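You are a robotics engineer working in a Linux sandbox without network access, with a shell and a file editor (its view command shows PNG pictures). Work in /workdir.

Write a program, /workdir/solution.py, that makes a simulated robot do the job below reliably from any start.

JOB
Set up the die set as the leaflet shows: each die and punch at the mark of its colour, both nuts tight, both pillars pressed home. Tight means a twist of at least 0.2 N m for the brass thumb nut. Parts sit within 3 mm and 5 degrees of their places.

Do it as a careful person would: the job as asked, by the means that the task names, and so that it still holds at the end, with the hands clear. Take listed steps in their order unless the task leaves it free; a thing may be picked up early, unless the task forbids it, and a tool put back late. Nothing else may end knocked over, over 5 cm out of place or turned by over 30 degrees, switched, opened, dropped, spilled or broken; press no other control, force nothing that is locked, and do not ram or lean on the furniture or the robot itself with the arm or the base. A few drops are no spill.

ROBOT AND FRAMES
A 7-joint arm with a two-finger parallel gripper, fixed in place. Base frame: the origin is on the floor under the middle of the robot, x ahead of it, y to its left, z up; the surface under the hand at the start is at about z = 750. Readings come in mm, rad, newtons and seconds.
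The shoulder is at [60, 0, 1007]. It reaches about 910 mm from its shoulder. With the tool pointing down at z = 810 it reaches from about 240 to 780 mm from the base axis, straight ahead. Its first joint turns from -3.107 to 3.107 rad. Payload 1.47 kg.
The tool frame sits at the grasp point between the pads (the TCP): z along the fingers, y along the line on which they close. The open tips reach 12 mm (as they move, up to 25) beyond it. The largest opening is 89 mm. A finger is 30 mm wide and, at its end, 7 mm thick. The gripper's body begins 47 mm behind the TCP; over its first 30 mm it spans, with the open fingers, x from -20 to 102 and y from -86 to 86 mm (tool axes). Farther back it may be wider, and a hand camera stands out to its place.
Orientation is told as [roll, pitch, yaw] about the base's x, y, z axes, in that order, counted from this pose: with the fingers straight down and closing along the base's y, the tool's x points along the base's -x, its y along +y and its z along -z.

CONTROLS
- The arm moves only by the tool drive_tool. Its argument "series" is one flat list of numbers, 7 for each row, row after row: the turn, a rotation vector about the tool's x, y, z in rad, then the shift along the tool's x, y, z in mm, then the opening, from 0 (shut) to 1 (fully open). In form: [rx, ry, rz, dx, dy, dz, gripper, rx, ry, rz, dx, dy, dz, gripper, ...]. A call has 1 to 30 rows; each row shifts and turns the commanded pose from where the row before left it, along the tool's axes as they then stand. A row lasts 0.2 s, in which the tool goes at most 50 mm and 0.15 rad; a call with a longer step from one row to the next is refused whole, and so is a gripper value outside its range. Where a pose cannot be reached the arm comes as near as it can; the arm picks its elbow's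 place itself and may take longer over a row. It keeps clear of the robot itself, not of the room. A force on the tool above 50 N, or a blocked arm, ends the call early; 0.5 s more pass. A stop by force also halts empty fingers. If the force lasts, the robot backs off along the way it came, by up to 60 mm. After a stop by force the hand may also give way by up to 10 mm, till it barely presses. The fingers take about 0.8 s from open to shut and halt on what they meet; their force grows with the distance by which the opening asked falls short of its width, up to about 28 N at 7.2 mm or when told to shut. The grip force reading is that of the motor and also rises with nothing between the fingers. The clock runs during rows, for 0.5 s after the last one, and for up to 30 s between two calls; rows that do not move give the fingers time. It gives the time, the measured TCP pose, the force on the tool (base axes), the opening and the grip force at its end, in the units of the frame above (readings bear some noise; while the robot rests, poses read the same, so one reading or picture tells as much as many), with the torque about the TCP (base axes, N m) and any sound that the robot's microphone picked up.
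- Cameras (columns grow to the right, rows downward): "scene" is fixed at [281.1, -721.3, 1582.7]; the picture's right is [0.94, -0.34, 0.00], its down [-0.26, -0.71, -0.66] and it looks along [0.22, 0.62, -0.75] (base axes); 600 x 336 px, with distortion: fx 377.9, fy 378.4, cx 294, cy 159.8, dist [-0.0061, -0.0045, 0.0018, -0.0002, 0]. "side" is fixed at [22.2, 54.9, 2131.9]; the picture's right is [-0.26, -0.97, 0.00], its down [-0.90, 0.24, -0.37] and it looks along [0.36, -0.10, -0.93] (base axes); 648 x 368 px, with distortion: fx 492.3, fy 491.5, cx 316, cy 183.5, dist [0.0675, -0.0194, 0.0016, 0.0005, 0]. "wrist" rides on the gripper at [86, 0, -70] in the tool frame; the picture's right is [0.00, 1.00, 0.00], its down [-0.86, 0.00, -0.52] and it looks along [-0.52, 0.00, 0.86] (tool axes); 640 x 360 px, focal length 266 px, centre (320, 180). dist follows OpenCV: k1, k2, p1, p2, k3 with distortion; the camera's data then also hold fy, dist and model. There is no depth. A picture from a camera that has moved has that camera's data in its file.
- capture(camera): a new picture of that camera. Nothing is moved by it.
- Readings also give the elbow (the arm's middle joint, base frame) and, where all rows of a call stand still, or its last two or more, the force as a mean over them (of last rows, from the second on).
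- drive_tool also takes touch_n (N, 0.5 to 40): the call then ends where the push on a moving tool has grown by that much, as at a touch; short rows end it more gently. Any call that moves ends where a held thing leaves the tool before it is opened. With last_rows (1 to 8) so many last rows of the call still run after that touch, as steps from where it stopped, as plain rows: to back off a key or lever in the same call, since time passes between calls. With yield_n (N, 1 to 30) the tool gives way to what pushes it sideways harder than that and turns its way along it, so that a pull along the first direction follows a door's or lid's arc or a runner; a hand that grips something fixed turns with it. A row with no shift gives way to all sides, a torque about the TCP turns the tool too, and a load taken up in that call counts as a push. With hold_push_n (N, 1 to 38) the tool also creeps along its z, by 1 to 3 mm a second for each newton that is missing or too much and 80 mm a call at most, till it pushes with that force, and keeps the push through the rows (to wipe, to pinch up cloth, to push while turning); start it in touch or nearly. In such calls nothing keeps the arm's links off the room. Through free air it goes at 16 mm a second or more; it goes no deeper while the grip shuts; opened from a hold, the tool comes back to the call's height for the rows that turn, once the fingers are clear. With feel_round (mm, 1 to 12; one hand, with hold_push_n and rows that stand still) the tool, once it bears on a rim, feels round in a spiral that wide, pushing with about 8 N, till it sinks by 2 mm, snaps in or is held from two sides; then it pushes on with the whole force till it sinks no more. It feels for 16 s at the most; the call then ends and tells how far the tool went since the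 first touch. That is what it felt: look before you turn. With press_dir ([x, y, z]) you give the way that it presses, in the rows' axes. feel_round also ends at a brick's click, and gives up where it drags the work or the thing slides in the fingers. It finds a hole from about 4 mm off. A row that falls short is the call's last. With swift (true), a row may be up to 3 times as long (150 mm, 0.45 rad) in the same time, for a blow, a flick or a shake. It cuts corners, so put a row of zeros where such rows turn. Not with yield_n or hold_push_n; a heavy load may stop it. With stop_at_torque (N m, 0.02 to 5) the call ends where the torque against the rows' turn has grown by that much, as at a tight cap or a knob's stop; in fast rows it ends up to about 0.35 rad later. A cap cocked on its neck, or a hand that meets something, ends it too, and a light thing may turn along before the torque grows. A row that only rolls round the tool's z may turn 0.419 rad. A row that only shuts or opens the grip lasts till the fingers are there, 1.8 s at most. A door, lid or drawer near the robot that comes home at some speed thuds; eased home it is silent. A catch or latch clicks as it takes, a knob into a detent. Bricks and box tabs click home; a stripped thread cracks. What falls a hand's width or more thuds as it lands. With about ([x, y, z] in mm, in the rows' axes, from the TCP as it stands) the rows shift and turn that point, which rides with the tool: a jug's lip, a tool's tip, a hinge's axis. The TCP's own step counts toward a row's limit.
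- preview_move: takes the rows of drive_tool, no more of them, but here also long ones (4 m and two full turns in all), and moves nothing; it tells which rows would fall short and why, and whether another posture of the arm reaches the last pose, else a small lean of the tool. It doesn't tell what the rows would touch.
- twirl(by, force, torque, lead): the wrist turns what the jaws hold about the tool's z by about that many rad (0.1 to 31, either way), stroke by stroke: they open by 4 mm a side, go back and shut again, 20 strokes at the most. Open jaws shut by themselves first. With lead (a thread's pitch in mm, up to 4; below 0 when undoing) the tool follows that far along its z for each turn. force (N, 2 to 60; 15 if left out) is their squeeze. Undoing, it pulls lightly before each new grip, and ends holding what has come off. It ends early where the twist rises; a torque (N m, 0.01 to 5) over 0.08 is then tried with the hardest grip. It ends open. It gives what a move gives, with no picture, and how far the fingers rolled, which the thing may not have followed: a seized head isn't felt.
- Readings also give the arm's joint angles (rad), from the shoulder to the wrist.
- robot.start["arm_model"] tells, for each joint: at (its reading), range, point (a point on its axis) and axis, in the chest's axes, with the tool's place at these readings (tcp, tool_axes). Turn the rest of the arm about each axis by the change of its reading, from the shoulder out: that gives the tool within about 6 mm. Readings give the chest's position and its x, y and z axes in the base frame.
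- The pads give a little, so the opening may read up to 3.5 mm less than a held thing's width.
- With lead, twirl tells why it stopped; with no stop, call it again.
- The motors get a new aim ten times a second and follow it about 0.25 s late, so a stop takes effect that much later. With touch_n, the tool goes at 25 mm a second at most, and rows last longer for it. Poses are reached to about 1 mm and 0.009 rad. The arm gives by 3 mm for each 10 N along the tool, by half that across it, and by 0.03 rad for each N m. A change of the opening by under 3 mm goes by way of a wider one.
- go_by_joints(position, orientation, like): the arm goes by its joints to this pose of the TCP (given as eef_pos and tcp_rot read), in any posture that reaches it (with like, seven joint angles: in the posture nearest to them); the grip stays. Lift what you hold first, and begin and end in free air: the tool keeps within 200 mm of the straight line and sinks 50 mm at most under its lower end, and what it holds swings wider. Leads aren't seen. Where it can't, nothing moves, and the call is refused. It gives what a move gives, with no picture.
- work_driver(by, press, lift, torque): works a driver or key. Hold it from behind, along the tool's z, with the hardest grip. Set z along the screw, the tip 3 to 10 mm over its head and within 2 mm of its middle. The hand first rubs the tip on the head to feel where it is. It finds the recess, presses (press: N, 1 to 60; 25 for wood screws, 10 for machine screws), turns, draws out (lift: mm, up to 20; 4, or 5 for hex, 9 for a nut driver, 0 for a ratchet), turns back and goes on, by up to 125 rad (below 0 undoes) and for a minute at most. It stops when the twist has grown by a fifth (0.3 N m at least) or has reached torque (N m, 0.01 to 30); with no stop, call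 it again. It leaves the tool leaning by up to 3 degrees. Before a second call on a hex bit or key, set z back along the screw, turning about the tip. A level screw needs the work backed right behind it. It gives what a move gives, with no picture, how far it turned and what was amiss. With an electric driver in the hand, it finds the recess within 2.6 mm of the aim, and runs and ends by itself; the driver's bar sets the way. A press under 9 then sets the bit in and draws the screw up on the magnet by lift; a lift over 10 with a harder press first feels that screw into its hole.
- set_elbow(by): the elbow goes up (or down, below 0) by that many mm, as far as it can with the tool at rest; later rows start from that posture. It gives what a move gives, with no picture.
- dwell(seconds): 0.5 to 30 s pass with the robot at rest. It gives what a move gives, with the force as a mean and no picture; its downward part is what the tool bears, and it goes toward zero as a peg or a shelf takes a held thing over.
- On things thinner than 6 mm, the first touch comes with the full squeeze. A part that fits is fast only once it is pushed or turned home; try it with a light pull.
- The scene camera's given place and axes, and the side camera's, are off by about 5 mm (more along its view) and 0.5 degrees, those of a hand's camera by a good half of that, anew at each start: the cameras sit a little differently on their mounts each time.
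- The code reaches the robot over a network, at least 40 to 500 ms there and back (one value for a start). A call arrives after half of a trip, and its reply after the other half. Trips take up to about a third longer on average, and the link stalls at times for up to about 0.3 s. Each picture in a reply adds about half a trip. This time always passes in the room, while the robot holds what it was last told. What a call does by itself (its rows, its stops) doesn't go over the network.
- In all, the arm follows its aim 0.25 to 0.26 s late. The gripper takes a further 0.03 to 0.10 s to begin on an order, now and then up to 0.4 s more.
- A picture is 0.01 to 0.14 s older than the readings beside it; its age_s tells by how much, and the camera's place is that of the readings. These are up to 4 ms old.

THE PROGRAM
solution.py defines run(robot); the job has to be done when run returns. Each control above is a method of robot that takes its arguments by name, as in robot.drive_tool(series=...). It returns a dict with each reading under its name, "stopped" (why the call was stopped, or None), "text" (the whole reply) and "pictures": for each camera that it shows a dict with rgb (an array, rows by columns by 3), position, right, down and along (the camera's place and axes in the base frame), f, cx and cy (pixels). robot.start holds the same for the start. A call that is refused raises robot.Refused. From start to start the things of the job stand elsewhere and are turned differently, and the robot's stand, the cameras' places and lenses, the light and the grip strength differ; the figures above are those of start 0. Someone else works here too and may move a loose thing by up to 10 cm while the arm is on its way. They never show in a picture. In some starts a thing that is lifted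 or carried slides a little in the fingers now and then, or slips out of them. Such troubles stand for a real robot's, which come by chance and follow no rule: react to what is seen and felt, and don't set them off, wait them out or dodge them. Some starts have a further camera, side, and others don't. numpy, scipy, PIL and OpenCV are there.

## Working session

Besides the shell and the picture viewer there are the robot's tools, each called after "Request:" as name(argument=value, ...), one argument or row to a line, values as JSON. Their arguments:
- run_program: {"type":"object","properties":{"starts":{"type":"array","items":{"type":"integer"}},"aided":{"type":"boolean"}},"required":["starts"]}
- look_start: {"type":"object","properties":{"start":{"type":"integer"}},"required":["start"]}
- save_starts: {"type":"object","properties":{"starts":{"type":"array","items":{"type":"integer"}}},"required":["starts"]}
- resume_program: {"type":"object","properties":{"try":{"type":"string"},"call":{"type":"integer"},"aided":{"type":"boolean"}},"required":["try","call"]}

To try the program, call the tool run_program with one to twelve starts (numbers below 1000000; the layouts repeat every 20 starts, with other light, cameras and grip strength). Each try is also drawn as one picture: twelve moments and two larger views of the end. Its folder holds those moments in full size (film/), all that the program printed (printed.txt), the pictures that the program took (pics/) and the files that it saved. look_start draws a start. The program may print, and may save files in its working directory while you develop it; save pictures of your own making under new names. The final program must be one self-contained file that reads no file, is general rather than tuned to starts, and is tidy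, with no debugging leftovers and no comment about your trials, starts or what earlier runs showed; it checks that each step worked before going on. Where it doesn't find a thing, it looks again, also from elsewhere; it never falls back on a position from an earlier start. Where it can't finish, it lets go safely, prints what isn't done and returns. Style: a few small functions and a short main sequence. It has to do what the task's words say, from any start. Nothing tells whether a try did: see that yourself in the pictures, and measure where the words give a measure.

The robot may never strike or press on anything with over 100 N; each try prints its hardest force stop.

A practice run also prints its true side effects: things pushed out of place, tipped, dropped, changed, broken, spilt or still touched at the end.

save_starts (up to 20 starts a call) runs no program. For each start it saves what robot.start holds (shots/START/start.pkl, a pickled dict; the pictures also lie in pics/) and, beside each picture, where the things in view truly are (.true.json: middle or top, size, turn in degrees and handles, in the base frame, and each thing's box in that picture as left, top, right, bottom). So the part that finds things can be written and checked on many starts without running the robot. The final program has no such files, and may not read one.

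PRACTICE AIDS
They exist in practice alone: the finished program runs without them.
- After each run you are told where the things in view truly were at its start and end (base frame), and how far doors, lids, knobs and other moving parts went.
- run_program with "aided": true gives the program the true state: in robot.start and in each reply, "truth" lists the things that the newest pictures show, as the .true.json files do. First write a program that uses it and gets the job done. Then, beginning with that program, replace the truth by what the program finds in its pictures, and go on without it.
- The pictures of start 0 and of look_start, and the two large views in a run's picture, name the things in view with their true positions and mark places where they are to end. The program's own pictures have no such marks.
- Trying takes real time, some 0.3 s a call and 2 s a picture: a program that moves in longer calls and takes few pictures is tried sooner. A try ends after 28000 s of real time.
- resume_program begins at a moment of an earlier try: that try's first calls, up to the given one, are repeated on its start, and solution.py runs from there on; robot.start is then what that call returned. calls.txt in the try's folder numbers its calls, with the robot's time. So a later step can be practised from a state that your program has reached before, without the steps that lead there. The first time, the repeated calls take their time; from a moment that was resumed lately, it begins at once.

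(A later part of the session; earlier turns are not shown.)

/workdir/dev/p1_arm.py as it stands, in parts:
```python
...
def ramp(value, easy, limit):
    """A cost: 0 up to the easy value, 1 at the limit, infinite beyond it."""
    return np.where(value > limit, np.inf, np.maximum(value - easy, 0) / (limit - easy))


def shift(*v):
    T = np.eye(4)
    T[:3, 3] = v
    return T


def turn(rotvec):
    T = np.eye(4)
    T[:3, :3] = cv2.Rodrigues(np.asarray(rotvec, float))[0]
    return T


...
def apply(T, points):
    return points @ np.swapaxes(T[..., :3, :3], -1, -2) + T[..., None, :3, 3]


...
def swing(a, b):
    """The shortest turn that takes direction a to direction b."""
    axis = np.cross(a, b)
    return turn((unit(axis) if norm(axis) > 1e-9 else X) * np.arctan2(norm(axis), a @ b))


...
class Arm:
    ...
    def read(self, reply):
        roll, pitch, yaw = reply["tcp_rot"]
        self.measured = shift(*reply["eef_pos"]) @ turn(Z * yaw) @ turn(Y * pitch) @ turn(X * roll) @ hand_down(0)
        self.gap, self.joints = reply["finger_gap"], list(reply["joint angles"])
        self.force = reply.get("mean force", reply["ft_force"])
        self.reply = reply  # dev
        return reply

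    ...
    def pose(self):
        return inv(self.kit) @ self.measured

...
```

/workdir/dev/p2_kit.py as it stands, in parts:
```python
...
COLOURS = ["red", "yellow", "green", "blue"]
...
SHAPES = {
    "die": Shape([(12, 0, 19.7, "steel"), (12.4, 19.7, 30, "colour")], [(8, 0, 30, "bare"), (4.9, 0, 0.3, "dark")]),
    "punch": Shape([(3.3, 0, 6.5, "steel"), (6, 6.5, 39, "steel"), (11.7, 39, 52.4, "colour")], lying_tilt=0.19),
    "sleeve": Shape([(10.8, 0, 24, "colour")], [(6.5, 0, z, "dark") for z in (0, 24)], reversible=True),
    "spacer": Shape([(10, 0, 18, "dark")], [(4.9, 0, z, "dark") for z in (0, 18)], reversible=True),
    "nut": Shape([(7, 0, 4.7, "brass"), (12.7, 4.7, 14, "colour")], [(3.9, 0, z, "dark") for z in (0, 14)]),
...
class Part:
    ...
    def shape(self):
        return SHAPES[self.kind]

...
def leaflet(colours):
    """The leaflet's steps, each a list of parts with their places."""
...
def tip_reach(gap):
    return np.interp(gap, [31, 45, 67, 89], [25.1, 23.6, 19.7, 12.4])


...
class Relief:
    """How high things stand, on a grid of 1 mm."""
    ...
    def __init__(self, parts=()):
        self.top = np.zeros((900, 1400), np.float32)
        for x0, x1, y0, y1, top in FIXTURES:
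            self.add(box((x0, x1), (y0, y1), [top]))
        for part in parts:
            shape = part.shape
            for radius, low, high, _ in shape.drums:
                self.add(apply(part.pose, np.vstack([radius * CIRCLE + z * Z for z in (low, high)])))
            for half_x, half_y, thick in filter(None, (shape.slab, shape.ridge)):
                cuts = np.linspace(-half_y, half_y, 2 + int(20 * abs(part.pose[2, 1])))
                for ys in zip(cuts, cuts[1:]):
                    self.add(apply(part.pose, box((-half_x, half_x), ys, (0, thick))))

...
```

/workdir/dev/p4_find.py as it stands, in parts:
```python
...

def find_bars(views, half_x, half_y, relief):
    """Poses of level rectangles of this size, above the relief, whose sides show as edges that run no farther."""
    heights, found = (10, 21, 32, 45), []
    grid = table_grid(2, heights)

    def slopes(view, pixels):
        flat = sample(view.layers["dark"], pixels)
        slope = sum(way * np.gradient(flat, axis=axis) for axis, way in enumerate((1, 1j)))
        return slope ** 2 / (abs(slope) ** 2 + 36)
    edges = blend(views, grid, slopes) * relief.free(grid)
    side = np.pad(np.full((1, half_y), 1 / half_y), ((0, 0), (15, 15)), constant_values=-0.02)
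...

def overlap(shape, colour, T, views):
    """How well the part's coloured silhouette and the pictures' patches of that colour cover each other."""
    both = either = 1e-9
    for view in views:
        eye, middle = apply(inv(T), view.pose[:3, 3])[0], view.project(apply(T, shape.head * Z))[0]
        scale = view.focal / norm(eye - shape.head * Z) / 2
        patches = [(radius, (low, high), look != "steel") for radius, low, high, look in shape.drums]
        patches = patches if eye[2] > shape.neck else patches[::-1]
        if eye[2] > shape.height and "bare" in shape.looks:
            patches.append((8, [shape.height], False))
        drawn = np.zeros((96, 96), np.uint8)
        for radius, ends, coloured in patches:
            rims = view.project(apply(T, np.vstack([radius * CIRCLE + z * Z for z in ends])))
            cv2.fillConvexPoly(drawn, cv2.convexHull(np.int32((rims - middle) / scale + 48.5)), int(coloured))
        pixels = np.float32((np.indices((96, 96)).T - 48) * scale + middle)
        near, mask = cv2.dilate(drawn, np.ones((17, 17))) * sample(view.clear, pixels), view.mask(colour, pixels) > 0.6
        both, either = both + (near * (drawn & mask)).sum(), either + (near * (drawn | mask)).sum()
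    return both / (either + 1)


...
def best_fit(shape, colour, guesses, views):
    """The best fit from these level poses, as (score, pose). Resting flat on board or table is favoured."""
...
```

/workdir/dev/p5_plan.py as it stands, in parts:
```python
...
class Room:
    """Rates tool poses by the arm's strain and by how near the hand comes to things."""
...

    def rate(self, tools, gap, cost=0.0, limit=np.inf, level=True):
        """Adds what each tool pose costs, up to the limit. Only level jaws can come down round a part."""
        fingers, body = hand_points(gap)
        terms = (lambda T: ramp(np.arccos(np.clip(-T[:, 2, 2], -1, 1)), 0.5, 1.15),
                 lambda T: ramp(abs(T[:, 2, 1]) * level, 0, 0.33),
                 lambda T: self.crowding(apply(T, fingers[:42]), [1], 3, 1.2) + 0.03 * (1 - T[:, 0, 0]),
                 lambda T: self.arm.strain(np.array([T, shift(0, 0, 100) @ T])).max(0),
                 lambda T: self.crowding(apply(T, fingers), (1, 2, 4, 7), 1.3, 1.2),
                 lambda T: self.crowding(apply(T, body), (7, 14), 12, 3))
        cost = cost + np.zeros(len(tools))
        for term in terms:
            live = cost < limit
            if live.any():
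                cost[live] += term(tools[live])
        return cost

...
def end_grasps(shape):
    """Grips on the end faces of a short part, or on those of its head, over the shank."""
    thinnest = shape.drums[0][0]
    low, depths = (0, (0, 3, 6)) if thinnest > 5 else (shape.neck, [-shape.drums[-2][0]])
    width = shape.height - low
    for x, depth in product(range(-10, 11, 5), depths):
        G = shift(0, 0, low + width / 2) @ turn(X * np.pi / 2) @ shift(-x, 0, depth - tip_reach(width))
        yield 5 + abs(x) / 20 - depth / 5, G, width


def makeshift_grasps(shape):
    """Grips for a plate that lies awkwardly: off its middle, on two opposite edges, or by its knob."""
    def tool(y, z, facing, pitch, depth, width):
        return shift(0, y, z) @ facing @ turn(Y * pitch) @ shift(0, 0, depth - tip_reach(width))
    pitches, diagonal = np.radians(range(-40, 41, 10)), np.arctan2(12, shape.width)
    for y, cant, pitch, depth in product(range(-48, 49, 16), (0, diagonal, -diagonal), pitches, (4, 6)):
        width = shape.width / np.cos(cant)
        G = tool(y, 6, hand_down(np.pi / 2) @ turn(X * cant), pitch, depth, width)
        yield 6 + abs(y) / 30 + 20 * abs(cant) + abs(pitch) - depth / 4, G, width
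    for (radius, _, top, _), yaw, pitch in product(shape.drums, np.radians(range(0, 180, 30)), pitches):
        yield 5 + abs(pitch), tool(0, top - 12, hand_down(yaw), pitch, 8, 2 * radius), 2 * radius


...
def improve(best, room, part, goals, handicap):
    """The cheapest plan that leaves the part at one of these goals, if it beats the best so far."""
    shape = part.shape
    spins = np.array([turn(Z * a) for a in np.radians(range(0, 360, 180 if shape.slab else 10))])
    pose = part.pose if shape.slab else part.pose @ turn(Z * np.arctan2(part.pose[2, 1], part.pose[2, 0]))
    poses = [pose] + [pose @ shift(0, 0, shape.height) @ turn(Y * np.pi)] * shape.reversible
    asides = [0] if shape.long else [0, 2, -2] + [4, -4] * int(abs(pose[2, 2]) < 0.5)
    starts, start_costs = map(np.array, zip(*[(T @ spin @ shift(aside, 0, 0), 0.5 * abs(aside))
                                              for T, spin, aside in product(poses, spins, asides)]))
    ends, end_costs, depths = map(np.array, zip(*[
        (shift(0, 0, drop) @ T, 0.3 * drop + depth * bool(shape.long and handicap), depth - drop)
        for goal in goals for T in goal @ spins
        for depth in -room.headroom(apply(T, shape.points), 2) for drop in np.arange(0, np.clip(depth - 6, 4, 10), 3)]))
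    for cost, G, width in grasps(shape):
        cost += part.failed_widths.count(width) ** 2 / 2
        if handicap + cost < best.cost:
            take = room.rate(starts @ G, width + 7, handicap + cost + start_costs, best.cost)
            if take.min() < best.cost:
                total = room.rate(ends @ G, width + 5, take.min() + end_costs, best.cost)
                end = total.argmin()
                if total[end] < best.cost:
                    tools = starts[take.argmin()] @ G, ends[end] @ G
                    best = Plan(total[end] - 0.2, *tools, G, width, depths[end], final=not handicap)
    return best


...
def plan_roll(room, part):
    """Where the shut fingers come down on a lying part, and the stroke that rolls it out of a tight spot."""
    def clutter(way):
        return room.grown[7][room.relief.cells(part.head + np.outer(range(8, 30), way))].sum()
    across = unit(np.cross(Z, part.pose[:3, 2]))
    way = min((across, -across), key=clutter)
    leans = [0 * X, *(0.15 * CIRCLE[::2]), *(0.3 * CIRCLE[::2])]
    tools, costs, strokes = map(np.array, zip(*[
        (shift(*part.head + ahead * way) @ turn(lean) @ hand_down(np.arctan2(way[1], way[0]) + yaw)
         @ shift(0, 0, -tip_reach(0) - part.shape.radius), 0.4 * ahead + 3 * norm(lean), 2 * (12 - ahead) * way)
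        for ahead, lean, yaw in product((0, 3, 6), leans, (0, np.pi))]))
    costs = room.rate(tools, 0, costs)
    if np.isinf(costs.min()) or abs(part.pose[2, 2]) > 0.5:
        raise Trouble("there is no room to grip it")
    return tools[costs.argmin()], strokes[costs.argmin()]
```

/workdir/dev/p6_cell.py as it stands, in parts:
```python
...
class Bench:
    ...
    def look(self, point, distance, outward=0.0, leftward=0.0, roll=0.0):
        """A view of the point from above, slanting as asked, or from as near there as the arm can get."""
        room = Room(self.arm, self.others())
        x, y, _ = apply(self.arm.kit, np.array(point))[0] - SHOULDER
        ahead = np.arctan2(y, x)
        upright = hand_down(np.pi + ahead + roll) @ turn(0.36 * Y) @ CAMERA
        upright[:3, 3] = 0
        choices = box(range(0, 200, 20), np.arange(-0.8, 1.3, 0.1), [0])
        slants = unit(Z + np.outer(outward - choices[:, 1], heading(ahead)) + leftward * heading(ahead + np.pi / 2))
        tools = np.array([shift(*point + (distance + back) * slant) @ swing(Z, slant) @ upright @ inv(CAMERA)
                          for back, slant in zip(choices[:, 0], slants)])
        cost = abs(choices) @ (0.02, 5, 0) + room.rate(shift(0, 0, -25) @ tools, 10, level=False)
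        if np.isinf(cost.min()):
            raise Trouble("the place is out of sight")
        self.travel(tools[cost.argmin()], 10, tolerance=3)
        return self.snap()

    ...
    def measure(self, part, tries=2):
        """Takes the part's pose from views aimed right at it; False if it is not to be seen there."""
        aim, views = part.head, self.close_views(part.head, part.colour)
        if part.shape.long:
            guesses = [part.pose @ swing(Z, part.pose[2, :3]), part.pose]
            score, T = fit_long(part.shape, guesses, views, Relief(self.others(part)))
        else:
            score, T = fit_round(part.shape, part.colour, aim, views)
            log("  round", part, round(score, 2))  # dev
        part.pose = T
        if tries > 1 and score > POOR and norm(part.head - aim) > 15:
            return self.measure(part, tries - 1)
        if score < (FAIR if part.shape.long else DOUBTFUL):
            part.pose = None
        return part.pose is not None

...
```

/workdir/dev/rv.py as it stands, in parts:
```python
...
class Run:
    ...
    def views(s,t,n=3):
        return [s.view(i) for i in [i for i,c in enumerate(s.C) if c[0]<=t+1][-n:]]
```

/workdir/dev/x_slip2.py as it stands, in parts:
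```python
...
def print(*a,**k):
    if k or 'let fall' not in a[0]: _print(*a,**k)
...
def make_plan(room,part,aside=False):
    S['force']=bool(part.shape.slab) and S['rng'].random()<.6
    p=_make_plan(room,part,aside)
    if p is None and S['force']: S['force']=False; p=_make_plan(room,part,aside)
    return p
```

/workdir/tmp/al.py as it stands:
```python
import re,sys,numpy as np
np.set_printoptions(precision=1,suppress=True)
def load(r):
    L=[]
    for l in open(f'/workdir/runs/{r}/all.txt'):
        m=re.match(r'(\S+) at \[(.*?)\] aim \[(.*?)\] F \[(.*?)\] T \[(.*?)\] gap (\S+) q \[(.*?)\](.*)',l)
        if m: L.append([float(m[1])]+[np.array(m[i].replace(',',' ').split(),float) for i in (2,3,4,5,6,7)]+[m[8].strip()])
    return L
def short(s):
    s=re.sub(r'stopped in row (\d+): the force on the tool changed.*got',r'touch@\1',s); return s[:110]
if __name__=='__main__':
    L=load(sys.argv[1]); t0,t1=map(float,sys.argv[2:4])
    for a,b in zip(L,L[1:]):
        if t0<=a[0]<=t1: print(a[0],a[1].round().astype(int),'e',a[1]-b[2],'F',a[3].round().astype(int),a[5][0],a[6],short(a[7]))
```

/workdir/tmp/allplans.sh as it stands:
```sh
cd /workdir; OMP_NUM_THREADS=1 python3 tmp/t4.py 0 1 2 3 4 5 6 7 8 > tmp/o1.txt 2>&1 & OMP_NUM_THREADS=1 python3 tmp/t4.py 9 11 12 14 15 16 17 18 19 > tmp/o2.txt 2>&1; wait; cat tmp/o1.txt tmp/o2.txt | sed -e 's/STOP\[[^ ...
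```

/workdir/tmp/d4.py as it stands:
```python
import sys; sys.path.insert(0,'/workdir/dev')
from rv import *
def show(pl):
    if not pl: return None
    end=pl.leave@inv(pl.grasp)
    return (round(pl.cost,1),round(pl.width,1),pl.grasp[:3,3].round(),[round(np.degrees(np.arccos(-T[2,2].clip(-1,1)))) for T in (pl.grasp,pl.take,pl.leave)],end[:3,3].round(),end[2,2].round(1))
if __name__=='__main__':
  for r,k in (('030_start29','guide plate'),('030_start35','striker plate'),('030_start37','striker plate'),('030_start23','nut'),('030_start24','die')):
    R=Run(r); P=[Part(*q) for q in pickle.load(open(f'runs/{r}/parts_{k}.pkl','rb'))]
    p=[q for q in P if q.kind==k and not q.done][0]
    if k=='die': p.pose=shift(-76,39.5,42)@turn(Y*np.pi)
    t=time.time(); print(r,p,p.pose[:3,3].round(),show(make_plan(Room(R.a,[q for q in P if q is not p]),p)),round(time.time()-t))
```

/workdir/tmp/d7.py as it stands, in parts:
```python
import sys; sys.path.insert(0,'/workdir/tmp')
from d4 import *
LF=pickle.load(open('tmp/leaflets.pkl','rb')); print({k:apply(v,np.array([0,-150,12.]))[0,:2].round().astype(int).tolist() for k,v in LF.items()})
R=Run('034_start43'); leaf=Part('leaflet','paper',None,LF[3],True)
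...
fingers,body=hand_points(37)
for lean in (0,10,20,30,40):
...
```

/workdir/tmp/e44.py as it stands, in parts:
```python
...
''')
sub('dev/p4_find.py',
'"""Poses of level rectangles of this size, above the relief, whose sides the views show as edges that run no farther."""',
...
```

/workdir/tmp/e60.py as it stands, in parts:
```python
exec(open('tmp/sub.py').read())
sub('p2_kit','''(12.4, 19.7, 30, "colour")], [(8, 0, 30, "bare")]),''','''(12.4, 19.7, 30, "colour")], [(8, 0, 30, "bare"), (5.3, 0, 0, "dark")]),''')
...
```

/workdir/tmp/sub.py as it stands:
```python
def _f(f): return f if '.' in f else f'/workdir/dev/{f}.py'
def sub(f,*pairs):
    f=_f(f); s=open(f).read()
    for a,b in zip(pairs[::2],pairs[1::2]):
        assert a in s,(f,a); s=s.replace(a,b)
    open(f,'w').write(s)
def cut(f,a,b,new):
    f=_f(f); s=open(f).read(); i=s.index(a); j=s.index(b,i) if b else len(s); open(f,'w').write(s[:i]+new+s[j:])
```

```bash
cd /workdir && bash tmp/allplans.sh > tmp/plan_old.txt; python3 - <<'E'
exec(open('tmp/sub.py').read())
sub('p5_plan','''    for x, depth in product(range(-10, 11, 5), depths):
        G = shift(0, 0, low + width / 2) @ turn(X * np.pi / 2) @ shift(-x, 0, depth - tip_reach(width))''','''    for side, x, depth in product((1, -1), range(-10, 11, 5), depths):
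        G = shift(0, 0, low + width / 2) @ turn(X * side * np.pi / 2) @ shift(-x, 0, depth - tip_reach(width))''')
sub('p6_cell','''guesses = [part.pose @ swing(Z, part.pose[2, :3]), part.pose]''','''guesses = [part.pose @ swing(Z, part.pose[2, :3]), part.pose] + [part.goal] * bool(part.shape.slab)''')
E
python3 tmp/d7.py | sed 's/np.float64//g; s/array//g' | sed -n 2p
cat > tmp/d8.py <<'E'
import sys; sys.path.insert(0,'/workdir/tmp')
from d4 import *
R=Run('034_start34'); sh=SHAPES['striker plate']; g=shift(0,0,104)
V=R.views(3790,3); s,T=best_fit(sh,'dark',[g],V); print('34',round(s,2),T[:3,3].round(1))
R=Run('034_start20'); sh=SHAPES['guide plate']; V=R.views(1826,3)
s,T=max((best_fit(sh,'dark',[shift(-57.9,-125,27.7)@turn(Y*a)],V) for a in(-.7,.7)),key=lambda f:f[0]); print(round(s,2),T[:3,3],T[2,:3]*10)
LF=pickle.load(open('tmp/leaflets.pkl','rb'))
P=[Part('leaflet','paper',None,LF[0],True),Part('striker plate','dark',None,shift(-138,0,20))]+[Part(p.kind,p.colour,p.goal,p.goal,True) for st in leaflet(COLOURS)[:2] for p in st]
p=Part('guide plate','dark',shift(0,0,54),T); print(show(make_plan(Room(R.a,P),p)))
pickle.dump(T,open('tmp/g20.pkl','wb'))
E
python3 tmp/d8.py | sed 's/np.float64//g; s/array//g'
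```

```text
((12.1), 30, ([ 10., -19.,  15.]), [90, 30, 0], ([-110.,   -5.,   25.]), (0.0)) [ 0.   0.   0.   0.   0.  14.7 29.4 29.4 44.1 44.1 58.8 73.5]
34 0.66 [  0.2   0.1 103. ]
0.83 [ -58.1 -125.1   27.7] [6.4 0.  7.6]
None
```

```bash
cd /workdir && python3 - <<'E'
exec(open('tmp/sub.py').read())
sub('p5_plan','''limit=np.inf, level=True):
        """Adds what each tool pose costs, up to the limit. Only level jaws can come down round a part."""''','''limit=np.inf, slope=np.inf):
        """Adds what each tool pose costs, up to the limit. The line on which the jaws close may slope so much."""''',
'ramp(abs(T[:, 2, 1]) * level, 0, 0.33)','ramp(abs(T[:, 2, 1]), 0, slope)',
'''    shape = part.shape
    spins =''','''    shape, slope = part.shape, 0.5 if part.shape.slab else 0.33
    spins =''',
'handicap + cost + start_costs, best.cost)','handicap + cost + start_costs, best.cost, slope)',
'take.min() + end_costs, best.cost)','take.min() + end_costs, best.cost, slope)',
'''    pitches, diagonal = np.radians(range(-40, 41, 10)), np.arctan2(12, shape.width)
    for y, cant, pitch, depth in product(range(-48, 49, 16), (0, diagonal, -diagonal), pitches, (4, 6)):
        width = shape.width / np.cos(cant)
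''','''    pitches, cants = np.radians(range(-40, 41, 10)), np.radians((0, 14, -14, 21, -21, 28, -28))
    for y, cant, pitch, depth in product(range(-48, 49, 16), cants, pitches, (4, 6)):
        width, _, stagger = apply(turn(Y * abs(cant)), np.array([shape.width, 0, 12]))[0]
''',
'''pitch, depth, width)
        yield 6 +''','''pitch, depth + max(0, -stagger / 2), width)
        yield 6 +''')
sub('p6_cell',', 10, level=False)',', 10)')
sub('p5_plan','costs = room.rate(tools, 0, costs)','costs = room.rate(tools, 0, costs, slope=0.33)')
E
python3 tmp/d8.py | sed 's/np.float64//g; s/array//g' | tail -1; python3 tmp/d4.py | sed 's/np.float64//g; s/array//g' | head -3; python3 - <<'E'
import sys; sys.path.insert(0,'/workdir/tmp')
import al,numpy as np
L=al.load('034_start34')
for l in L:
    if l[0]>3770 and np.linalg.norm(l[3])>3.2: print(l[0],l[1],l[3])
print(sorted([(round(l[1][2]),l[0]) for l in L if l[0]>3770 and np.linalg.norm(l[1][:2])<60])[:5])
E
```

```text
((14.3), (49.5), ([  5., -48.,  24.]), [14, 26, 14], ([ 0., -0., 54.]), (1.0))
030_start29 guide plate [-105.  -20.   25.] ((11.5), (49.5), ([ -5., -16.,  24.]), [14, 17, 14], ([ 0.,  0., 54.]), (1.0)) 1
030_start35 striker plate [ 89. -75.  12.] ((5.0), 25.0, ([ 3.,  0., 47.]), [10, 10, 10], ([ -0.,  -0., 104.]), (1.0)) 1
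030_start37 striker plate [-116.  -16.   25.] ((6.4), 25.0, ([ 4., -7., 45.]), [30, 30, 30], ([  0.,  -0., 104.]), (1.0)) 0
4184.1 [  4.1 -18.8 167.4] [7.4 1.  4.6]
4185.5 [  3.9 -18.7 167.2] [7.7 1.7 4.8]
4186.6 [  3.9 -18.6 167.2] [7.1 1.5 5. ]
4513.7 [  4.6  -1.6 169. ] [13.5 10.   2.9]
4515.2 [  3.9  -7.2 171. ] [11.6  7.2  4. ]
4516.3 [  3.9  -7.2 171. ] [9.1 4.9 6.2]
4928.8 [ 36.7 -40.8 123.4] [ 2.6 -0.2  2.4]
[(123, 4928.8), (124, 4241.4), (126, 3956.7), (130, 5439.3), (136, 4737.7)]
```

```bash
cd /workdir && python3 - <<'E'
exec(open('tmp/sub.py').read())
sub('p5_plan','''    pitches, cants = np.radians(range(-40, 41, 10)), np.radians((0, 14, -14, 21, -21, 28, -28))
    for y, cant, pitch, depth in product(range(-48, 49, 16), cants, pitches, (4, 6)):
        width, _, stagger = apply(turn(Y * abs(cant)), np.array([shape.width, 0, 12]))[0]
''','''    pitches, diagonal = np.radians(range(-40, 41, 10)), np.arctan2(12, shape.width)
    for y, cant, pitch, depth in product(range(-48, 49, 16), (0, diagonal, -diagonal), pitches, (4, 6)):
        width = shape.width / np.cos(cant)
''','depth + max(0, -stagger / 2)','depth')
E
cat > tmp/d9.py <<'E'
import sys; sys.path.insert(0,'/workdir/tmp')
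from d4 import *
import inspect
R=Run('034_start21'); sh=SHAPES['striker plate']
print([round(t) for t,k in R.C if 3805<t<4050])
P=[Part(p.kind,p.colour,p.goal,p.goal,True) for st in leaflet(COLOURS)[:7] for p in st]+[Part('leaflet','paper',None,pickle.load(open('tmp/leaflets.pkl','rb'))[1],True)]
src=open('dev/p4_find.py').read(); src=src[src.index('def find_bars'):src.index('def overlap')].replace('(10, 21, 32, 45)','(60,80)'); exec(src)
for t,n in eval(sys.argv[1]):
    V=R.views(t,n); F=[]
    for T in find_bars(V,22,140,Relief(P))[:8]:
        s,U=best_fit(sh,'dark',[T@turn(X*a)@shift(0,0,-12) for a in(.35,-.35)],V); F.append((round(s,2),U[:3,3].round().tolist(),round(U[2,2],2),len(F)))
    print(t,sorted(F)[::-1][:2])
E
python3 tmp/d9.py "[(3828,3),(3860,3),(3945,16),(4040,16)]" | sed 's/np.float64//g'
```

```text
[3814, 3818, 3823, 3836, 3840, 3845, 3857, 3860, 3865, 3878, 3883, 3886, 3891, 3895, 3898, 3902, 3906, 3910, 3914, 3918, 3923, 3927, 3931, 3934, 3938, 3956, 3960, 3964, 3968, 3981, 3984, 3988, 3992, 3996, 3999, 4003, 4007, 4011, 4014, 4018, 4022, 4026, 4030, 4033, 4038]
3828 [((0.43), [-73.0, 2.0, 70.0], (0.9), 1), ((0.42), [-65.0, 2.0, 74.0], (0.9), 0)]
3860 [(0, [78.0, 254.0, 49.0], (0.94), 5), (0, [78.0, 235.0, 49.0], (0.94), 7)]
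3945 [((0.58), [72.0, 7.0, 29.0], (1.0), 7), ((0.49), [72.0, -25.0, 32.0], (0.99), 4)]
4040 [((0.52), [68.0, -38.0, 21.0], (0.98), 6), ((0.46), [112.0, -20.0, 42.0], (0.95), 7)]
```

```bash
cd /workdir && cat dev/build.sh && cat tmp/allplans.sh && wc -l dev/p*.py && diff -r dev tmp/dev_bak34 | grep -v pyc | head -100
```

```text
#!/bin/bash
# build.sh final | dev | x_NAME
cd /workdir
if [ "$1" = final ]; then cat dev/p[0-9]*.py | grep -v '# dev$' > solution.py
elif [ "$1" = dev ]; then cat dev/p[0-9]*.py dev/x_log.py > solution.py
else cat dev/p[0-9]*.py dev/x_log.py dev/$1.py > solution.py; fi
python3 -m py_compile solution.py && wc -l solution.py; rm -rf __pycache__
cd /workdir; OMP_NUM_THREADS=1 python3 tmp/t4.py 0 1 2 3 4 5 6 7 8 > tmp/o1.txt 2>&1 & OMP_NUM_THREADS=1 python3 tmp/t4.py 9 11 12 14 15 16 17 18 19 > tmp/o2.txt 2>&1; wait; cat tmp/o1.txt tmp/o2.txt | sed -e 's/STOP\[[^]]* \([0-9]\)\]/S\1/g; s/ [0-9]*s |/ |/g; s/99999*//g; s/, /,/g'
  235 dev/p1_arm.py
  168 dev/p2_kit.py
  188 dev/p3_see.py
  232 dev/p4_find.py
  198 dev/p5_plan.py
  178 dev/p6_cell.py
  215 dev/p7_job.py
 1414 total
diff -r dev/p5_plan.py tmp/dev_bak34/p5_plan.py
37,38c37,38
<     def rate(self, tools, gap, cost=0.0, limit=np.inf, slope=np.inf):
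<         """Adds what each tool pose costs, up to the limit. The line on which the jaws close may slope so much."""
---
>     def rate(self, tools, gap, cost=0.0, limit=np.inf, level=True):
>         """Adds what each tool pose costs, up to the limit. Only level jaws can come down round a part."""
41c41
<                  lambda T: ramp(abs(T[:, 2, 1]), 0, slope),
---
>                  lambda T: ramp(abs(T[:, 2, 1]) * level, 0, 0.33),
107,108c107,108
<     for side, x, depth in product((1, -1), range(-10, 11, 5), depths):
<         G = shift(0, 0, low + width / 2) @ turn(X * side * np.pi / 2) @ shift(-x, 0, depth - tip_reach(width))
---
>     for x, depth in product(range(-10, 11, 5), depths):
>         G = shift(0, 0, low + width / 2) @ turn(X * np.pi / 2) @ shift(-x, 0, depth - tip_reach(width))
146c146
<     shape, slope = part.shape, 0.5 if part.shape.slab else 0.33
---
>     shape = part.shape
160c160
<             take = room.rate(starts @ G, width + 7, handicap + cost + start_costs, best.cost, slope)
---
>             take = room.rate(starts @ G, width + 7, handicap + cost + start_costs, best.cost)
162c162
<                 total = room.rate(ends @ G, width + 5, take.min() + end_costs, best.cost, slope)
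---
>                 total = room.rate(ends @ G, width + 5, take.min() + end_costs, best.cost)
195c195
<     costs = room.rate(tools, 0, costs, slope=0.33)
---
>     costs = room.rate(tools, 0, costs)
diff -r dev/p6_cell.py tmp/dev_bak34/p6_cell.py
47c47
<         cost = abs(choices) @ (0.02, 5, 0) + room.rate(shift(0, 0, -25) @ tools, 10)
---
>         cost = abs(choices) @ (0.02, 5, 0) + room.rate(shift(0, 0, -25) @ tools, 10, level=False)
147c147
<             guesses = [part.pose @ swing(Z, part.pose[2, :3]), part.pose] + [part.goal] * bool(part.shape.slab)
---
>             guesses = [part.pose @ swing(Z, part.pose[2, :3]), part.pose]
```

```bash
cd /workdir && cat dev/p7*.py
```

```text
# ---------------------------------------------------------------- handling

TORQUES = (0.3, 0.3, 0.3, 0.27, 0.25, 0.25, 0.23)  # N m; less is asked once a weak grip has done its utmost
PRESS_FIT = 8.5  # how far a pillar stands proud before it is pressed


def take_hold(arm, width):
    arm.grip(0)
    if not -max(4.5, width / 6) < arm.gap - width < 2.5:
        arm.grip(max(width, arm.gap) + 7)
        raise Trouble("the grip missed")


def pick(bench, part, plan):
    """Grips the part; gives its pose in the tool's frame."""
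    arm = bench.arm
    bench.travel(drawn_back(plan.take, part.shape.clearance + 10), plan.width + 7)
    untouched = arm.move(plan.take, step=4.5, touch=5)
    log_arm(arm, "at take", plan.take)  # dev
    if norm((arm.pose - plan.take)[:3, 3]) > (3.5 if untouched else 1.2):
        raise Trouble("the fingers met something")
    take_hold(arm, plan.width)
    return inv(plan.grasp @ shift(*(inv(plan.take) @ arm.pose)[:3, 3] * (1, 0, 1)))


def lift(arm, part, held):
    """Lifts the part without forcing it. A plate that is cocked on its pins is levelled first."""
    pose = arm.wanted @ held
    if part.shape.slab and norm((pose - part.goal)[:2, 3]) < 6:
        pose = pose @ swing(Z, pose[2, :3])
    if not arm.move(pose @ inv(held), shift(0, 0, 30) @ pose @ inv(held), step=5, touch=12):
        raise Trouble("it is stuck")


def carry(bench, part, held, tool, depth, proud):
    """Takes the part to a place this deep and lowers it till it bears; if it stands too proud, feels its way in."""
    arm = bench.arm
    lift(arm, part, held)
    bench.travel(shift(0, 0, depth + 0.6 * part.shape.clearance) @ tool, 0, part, held)
    log_held(bench, part, held)  # dev
    arm.move(shift(0, 0, -6) @ tool, step=3, touch=5)
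    log_arm(arm, "down", tool)  # dev
    for force, feel, tolerance in ((6, None, 1), (10, 4, 2), (13, 4, 2.5)):
        if arm.above(tool) > proud + tolerance:
            arm.press(force, feel=feel)
            log_arm(arm, "felt" if feel else "pushed", tool)  # dev
        if norm((arm.pose - tool)[:2, 3]) > 9:
            raise Trouble("it slid past its place")
    arm.relax()


def transfer(bench, part, plan):
    """Carries out a plan. A part that can't be seated is put back where it was."""
    arm = bench.arm
    log_plan(part, plan)  # dev
    part.failed_widths += (plan.width,)  # till it has worked
    held = pick(bench, part, plan)
    leave, proud = plan.leave @ inv(held @ plan.grasp), PRESS_FIT if part.kind == "pillar" and plan.final else 0
    try:
        carry(bench, part, held, leave, plan.depth, proud)
        if (proud or arm.above(leave) > max(2.5, plan.depth - 8)) and not arm.caught():
            raise Trouble("it would not go in")
        part.stops, part.failed_widths = part.stops + (not plan.final), ()
    except Trouble:
        if arm.gap > 5:
            carry(bench, part, held, plan.take, 20, 8)
        raise
    finally:
        part.pose = arm.pose @ held
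    arm.grip(plan.width + 5)
    arm.rise(part.shape.clearance, step=5)


def let_go(arm):
    """Sets down whatever the fingers hold and takes them away."""
    if arm.gap > arm.opening + 5:
        arm.move(shift(0, 0, 20 - arm.wanted[2, 3]) @ arm.wanted, step=3, touch=4)
        arm.grip(arm.gap + 6)
    arm.rise(40, step=6)


def come_down_on(bench, part, height, gap):
    """Brings the fingers, pointing down, over the part's place; gives the pose with their tips at that height."""
    yaws = np.radians(range(0, 360, 10))
    tools = np.array([part.goal @ shift(0, 0, height + tip_reach(gap)) @ hand_down(yaw) for yaw in yaws])
    tool = tools[np.argmin(np.minimum(bench.arm.strain(tools), 9) - 0.1 * tools[:, 0, 0])]
    bench.travel(drawn_back(tool, 30), gap)
    return tool


def twirl_down(arm, tool, height):
    """Twirls till the nut takes the torque, with the fingers clear of the guide plate's rings."""
    for torque in TORQUES:
        stopped = arm.call("twirl", by=25, lead=1.25, torque=torque)["stopped"] or ""
        log_arm(arm, f"twirl {torque}", tool)  # dev
        arm.opening, clear = arm.gap, arm.above(tool) > -2
        arm.unwind()
        if clear and "torque asked for" in stopped:
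            return True
        height = max(2.5, height - 3) if clear else height + 1
        arm.raise_elbow()
        arm.move(drawn_back(tool, height), step=4)
    return False


def tighten(bench, nut):
    """Runs the nut down its stud, and looks whether it is seated."""
    arm, height = bench.arm, max(2.5, nut.pose[2, 3] - nut.goal[2, 3])
    tool = come_down_on(bench, nut, 7, 32)
    arm.move(drawn_back(tool, height), step=4, touch=5)
    take_hold(arm, nut.shape.width)
    tight, nut.pose = twirl_down(arm, tool, height), nut.goal
    arm.rise(25, step=5)
    bench.inspect(nut)
    return tight and apart(nut.shape, nut.pose, nut.goal) < 2.5


def press_home(bench, pillar):
    """Presses on the pillar's top with shut fingers; it is home if it snapped in or stands that low."""
    arm, tool = bench.arm, come_down_on(bench, pillar, PILLAR_LENGTH, 0)
    arm.move(drawn_back(tool, -4), step=3, touch=4)
    heard = arm.press(9, 14, 19, 24, stroke=-unit(arm.measured[:3, 3] * (1, 1, 0)))  # the arm gives outward
    proud = arm.above(tool)
    log_arm(arm, "pressed " + str("snap" in heard), tool)  # dev
    arm.rise(25, step=5)
    return abs(proud) < (2.5 if "snap" in heard else 1)


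FASTENINGS = {"nut": (tighten, 11), "pillar": (press_home, 4)}  # how a part is made fast, and from how near its place


def roll(bench, part):
    """Rolls a lying part a little way under the shut fingers."""
    arm = bench.arm
    tool, stroke = plan_roll(Room(arm, bench.others(part)), part)
    bench.travel(drawn_back(tool, 30), 0)
    arm.move(drawn_back(tool, -3), step=2.5, touch=3)
    log_arm(arm, f"roll {stroke}", tool)  # dev
    arm.press(4, stroke=stroke)
    log_arm(arm, "rolled", tool)  # dev
    arm.rise(20, step=5)
    part.pose = shift(*stroke / 2) @ part.pose


def relocate(bench, part):
    """Moves the part on; where it can't be gripped, moves a neighbour that is in the way, or rolls it clear."""
    def plan_for(mover, *without):
        return make_plan(Room(bench.arm, bench.others(mover, *without)), mover, aside=mover.kind != part.kind)

    def distance(other):
        return norm((apply(other.pose, other.shape.points) - part.head)[:, :2], axis=1).min()
    near = sorted((p for p in bench.others(part) if not p.done and distance(p) < 120), key=distance)
    if plan := plan_for(part):
        return transfer(bench, part, plan)
    for count, other in enumerate(near, 1):
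        if plan_for(part, *near[:count]):
            bench.inspect(other)
            if plan := plan_for(other):
                return transfer(bench, other, plan)
    roll(bench, part)


def advance(bench, part):
    """Does the next thing that the part needs."""
    distance = apart(part.shape, part.pose, part.goal)
    fasten, near = FASTENINGS.get(part.kind, (None, 0))
    if distance < near:
        part.done = fasten(bench, part)
        if not part.done:
            raise Trouble("it is not fast")
    elif distance < 2.5:
        part.done = True
    else:
        relocate(bench, part)


def attempt(bench, part):
    """Looks at the part and advances it. After a mishap the hand is freed, and next time stock is taken instead."""
    try:
        bench.inspect(part)
        if bench.upset:
            bench.take_stock()
        else:
            advance(bench, part)
    except Trouble as trouble:
        print(f"{part}: {trouble}")
        log("TROUBLE", part, trouble)  # dev
        log_arm(bench.arm, "trouble", np.eye(4))  # dev
        part.troubles, bench.upset = part.troubles + 1, True
        with suppress(Trouble):
            let_go(bench.arm)
            bench.arm.home()


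def assemble(bench, steps):
    """Works at the first unfinished step, its tipped parts first, till all are done or the tries run out."""
    steps = [sorted(step, key=lambda p: p.pose is None or p.pose[2, 2] > 0.9) for step in steps]
    for _ in range(150):
        waiting = next(filter(None, ([part for part in step if not part.done] for step in steps)), None)
        if not waiting or min(part.troubles for part in waiting) >= 9:
            return
        attempt(bench, min(waiting, key=lambda part: part.troubles // 3))


def run(robot):
    bench = Bench(robot)
    try:
        assemble(bench, bench.survey())
        bench.look(np.array([-60, 0, 0]), 380)
    except Trouble as trouble:
        print(f"Stopped: {trouble}.")
    undone = [str(part) for part in bench.parts if not part.done] if bench.leaflet in bench.parts else ["everything"]
    print("Not done: " + ", ".join(undone) if undone else "The die set is put together.")
```

```bash
cd /workdir && python3 - <<'E'
exec(open('tmp/sub.py').read())
sub('p7_job','''    part.pose = shift(*stroke / 2) @ part.pose
''','''    part.pose, part.troubles = shift(*stroke / 2) @ part.pose, part.troubles + 0.5
''')
E
timeout 560 bash tmp/allplans.sh > tmp/plan_new.txt; wc tmp/plan_old.txt tmp/plan_new.txt; diff tmp/plan_old.txt tmp/plan_new.txt | cut -c1-420 | head -40
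```

```text
  18  453 2259 tmp/plan_old.txt
  18  446 2222 tmp/plan_new.txt
  36  899 4481 total
1,8c1,8
< 0 green die 8.9 w24.8 [90,0,0] S0 | green die 8.4 w24.8 [40,50,40] d9 | red punch 13.0 w23.4 [85,6,6] S0 3s 20
< 1 yellow die 9.0 w24.8 [85,5,5] S0 | yellow die 7.9 w24.8 [40,50,40] d9 | red punch 6.3 w23.4 [50,29,50] d3 2s 14
< 2 NONE spacer [ 104. -230.    9.] [0. 0. 1.] | pillar 3.1 w14 [5,5,5] S1 | nut 17.3 w25.4 [115,65,25] S0 2s 13
< 3 spacer 6.2 w20 [60,60,60] d0 | sleeve 8.3 w21.6 [50,40,50] S1 2s 11
< 4  6
< 5 blue die 9.1 w24.8 [85,5,5] S0 | blue die 7.8 w24.8 [65,25,65] d9 | spacer 8.2 w20 [60,30,60] d9 | red punch 10.6 w23.4 [80,10,1] S0 2s 17
< 6 yellow die 9.2 w24.8 [95,5,5] S0 | yellow die 7.3 w24.8 [30,60,30] d9 | blue die 9.0 w24.8 [90,0,0] S0 | blue die 8.4 w24.8 [65,25,65] d9 | red punch 15.2 w13.3 [90,23,11] S0 1s 21
< 7 green die 9.6 w24.8 [100,10,10] S0 | green die 8.4 w24.8 [30,61,30] d9 | blue die 9.0 w24.8 [65,27,65] S1 | nut 9.3 w25.4 [95,5,5] S0 | sleeve 9.9 w21.6 [65,25,25] S0 | yellow punch 13.1 w23.4 [115,37,36] S0 2s 24
---
> 0 green die 8.9 w24.8 [90,0,0] S0 | green die 8.4 w24.8 [40,50,40] d9 | red punch 13.0 w23.4 [85,6,6] S0 2s 18
> 1 yellow die 9.0 w24.8 [85,5,5] S0 | yellow die 7.9 w24.8 [40,50,40] d9 | red punch 6.3 w23.4 [50,29,50] d3 1s 12
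> 2 NONE spacer [ 104. -230.    9.] [0. 0. 1.] | pillar 3.1 w14 [5,5,5] S1 | nut 17.3 w25.4 [115,65,25] S0 2s 11
> 3 spacer 6.2 w20 [60,60,60] d0 | sleeve 8.3 w21.6 [50,40,50] S1 2s 9
> 4  5
> 5 blue die 9.1 w24.8 [85,5,5] S0 | blue die 7.8 w24.8 [65,25,65] d9 | spacer 8.2 w20 [60,30,60] d9 | red punch 10.6 w23.4 [80,10,1] S0 2s 15
> 6 yellow die 9.2 w24.8 [95,5,5] S0 | yellow die 7.3 w24.8 [30,60,30] d9 | blue die 9.0 w24.8 [90,0,0] S0 | blue die 8.4 w24.8 [65,25,65] d9 | red punch 15.2 w13.3 [90,23,11] S0 1s 18
> 7 green die 9.6 w24.8 [100,10,10] S0 | green die 8.4 w24.8 [30,61,30] d9 | blue die 9.0 w24.8 [65,27,65] S1 | nut 9.3 w25.4 [95,5,5] S0 | sleeve 9.9 w21.6 [65,25,25] S0 | yellow punch 13.1 w23.4 [115,37,36] S0 2s 22
10,15c10,15
< 9 sleeve 8.7 w21.6 [70,20,20] S0 | red punch 7.8 w23.4 [60,19,60] d6 3s 16
< 11 yellow die 9.0 w24.8 [90,0,0] S0 | yellow die 8.2 w24.8 [40,50,40] d9 | red punch 15.1 w13.3 [90,11,11] S0 2s 15
< 12 green die 8.9 w24.8 [95,2,5] S0 | green die 10.7 w24.8 [65,27,65] S1 | sleeve 9.6 w21.6 [65,30,25] S0 | sleeve 6.4 w21.6 [45,45,45] d3 | sleeve 9.7 w21.6 [65,25,25] S0 | sleeve 9.3 w21.6 [45,45,45] d3 | red punch 8.7 w23.4 [65,14,65] d0 2s 25
< 14 yellow die 9.1 w24.8 [85,5,5] S0 | yellow die 7.3 w24.8 [30,60,30] d9 | spacer 9.0 w20 [60,30,60] d9 | sleeve 16.1 w21.6 [45,46,45] S1 | red punch 15.5 w12 [80,10,1] S0 2s 18
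< 15 yellow die 9.0 w24.8 [90,0,0] S0 | yellow die 7.5 w24.8 [40,50,40] d9 | green die 8.9 w24.8 [90,0,0] S0 | green die 7.8 w24.8 [35,55,35] d9 | sleeve 8.6 w21.6 [85,8,5] S0 | sleeve 5.2 w21.6 [30,60,30] d3 2s 22
< 16 NONE spacer [ 111. -262.    8.] [-0.24  0.97  0.  ] | pillar 3.5 w14 [5,5,5] S1 | spacer 17.4 w18 [90,20,0] S0 | sleeve 9.8 w21.6 [90,10,0] S0 | sleeve 6.3 w21.6 [45,45,45] d3 2s 15
---
> 9 sleeve 8.7 w21.6 [70,20,20] S0 | red punch 7.8 w23.4 [60,19,60] d6 3s 14
> 11 yellow die 9.0 w24.8 [90,0,0] S0 | yellow die 8.2 w24.8 [40,50,40] d9 | red punch 15.1 w13.3 [90,11,11] S0 2s 13
> 12 green die 8.9 w24.8 [95,2,5] S0 | green die 10.7 w24.8 [65,27,65] S1 | sleeve 9.6 w21.6 [65,30,25] S0 | sleeve 6.4 w21.6 [45,45,45] d3 | sleeve 9.7 w21.6 [65,25,25] S0 | sleeve 9.3 w21.6 [45,45,45] d3 | red punch 8.7 w23.4 [65,14,65] d0 2s 21
> 14 yellow die 9.1 w24.8 [85,5,5] S0 | yellow die 7.3 w24.8 [30,60,30] d9 | spacer 9.0 w20 [60,30,60] d9 | sleeve 16.1 w21.6 [45,46,45] S1 | red punch 14.8 w13.3 [90,15,11] S0 2s 16
> 15 yellow die 9.0 w24.8 [90,0,0] S0 | yellow die 7.5 w24.8 [40,50,40] d9 | green die 8.9 w24.8 [90,0,0] S0 | green die 7.8 w24.8 [35,55,35] d9 | sleeve 8.6 w21.6 [85,8,5] S0 | sleeve 5.2 w21.6 [30,60,30] d3 1s 20
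> 16 NONE spacer [ 111. -262.    8.] [-0.24  0.97  0.  ] | pillar 3.5 w14 [5,5,5] S1 | spacer 17.4 w18 [90,20,0] S0 | sleeve 9.8 w21.6 [90,10,0] S0 | sleeve 6.3 w21.6 [45,45,45] d3 2s 14
17,18c17,18
< 18 green die 8.8 w24.8 [65,27,65] S1 | spacer 9.1 w20 [85,9,5] S0 | spacer 5.4 w20 [35,55,35] d6 1s 13
< 19 red punch 8.7 w23.4 [80,1,1] S0 | striker plate 5.3 w44 [25,29,25] d0 0s 10
---
> 18 green die 8.8 w24.8 [65,27,65] S1 | spacer 9.1 w20 [85,9,5] S0 | spacer 5.4 w20 [35,55,35] d6 1s 12
> 19 red punch 8.7 w23.4 [80,1,1] S0 2s 8
```

```bash
cd /workdir && dev/build.sh final && awk 'length>120' solution.py | head; grep -n 'log(\|log_\|# dev\|open(\|imwrite\|truth' solution.py | head; python3 -m pyflakes solution.py 2>/dev/null | head; OMP_NUM_THREADS=1 timeout 560 python3 -u dev/mock.py 2>&1 | tail -12 | cut -c1-200
```

```text
1392 solution.py
440:        layers = {"dark": 100 * np.log(280 / (cv2.GaussianBlur(grey, (0, 0), 0.5) + 25)), "light": rgb.max(2)}
yellow die: the grip missed
yellow die: the grip missed
The die set is put together.
calls 626 pictures 111 166 s
```

```bash
cd /workdir && cp solution.py tmp/final35.py && rm -rf tmp/dev_bak35 && cp -r dev tmp/dev_bak35
```

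```text
(no output)
```

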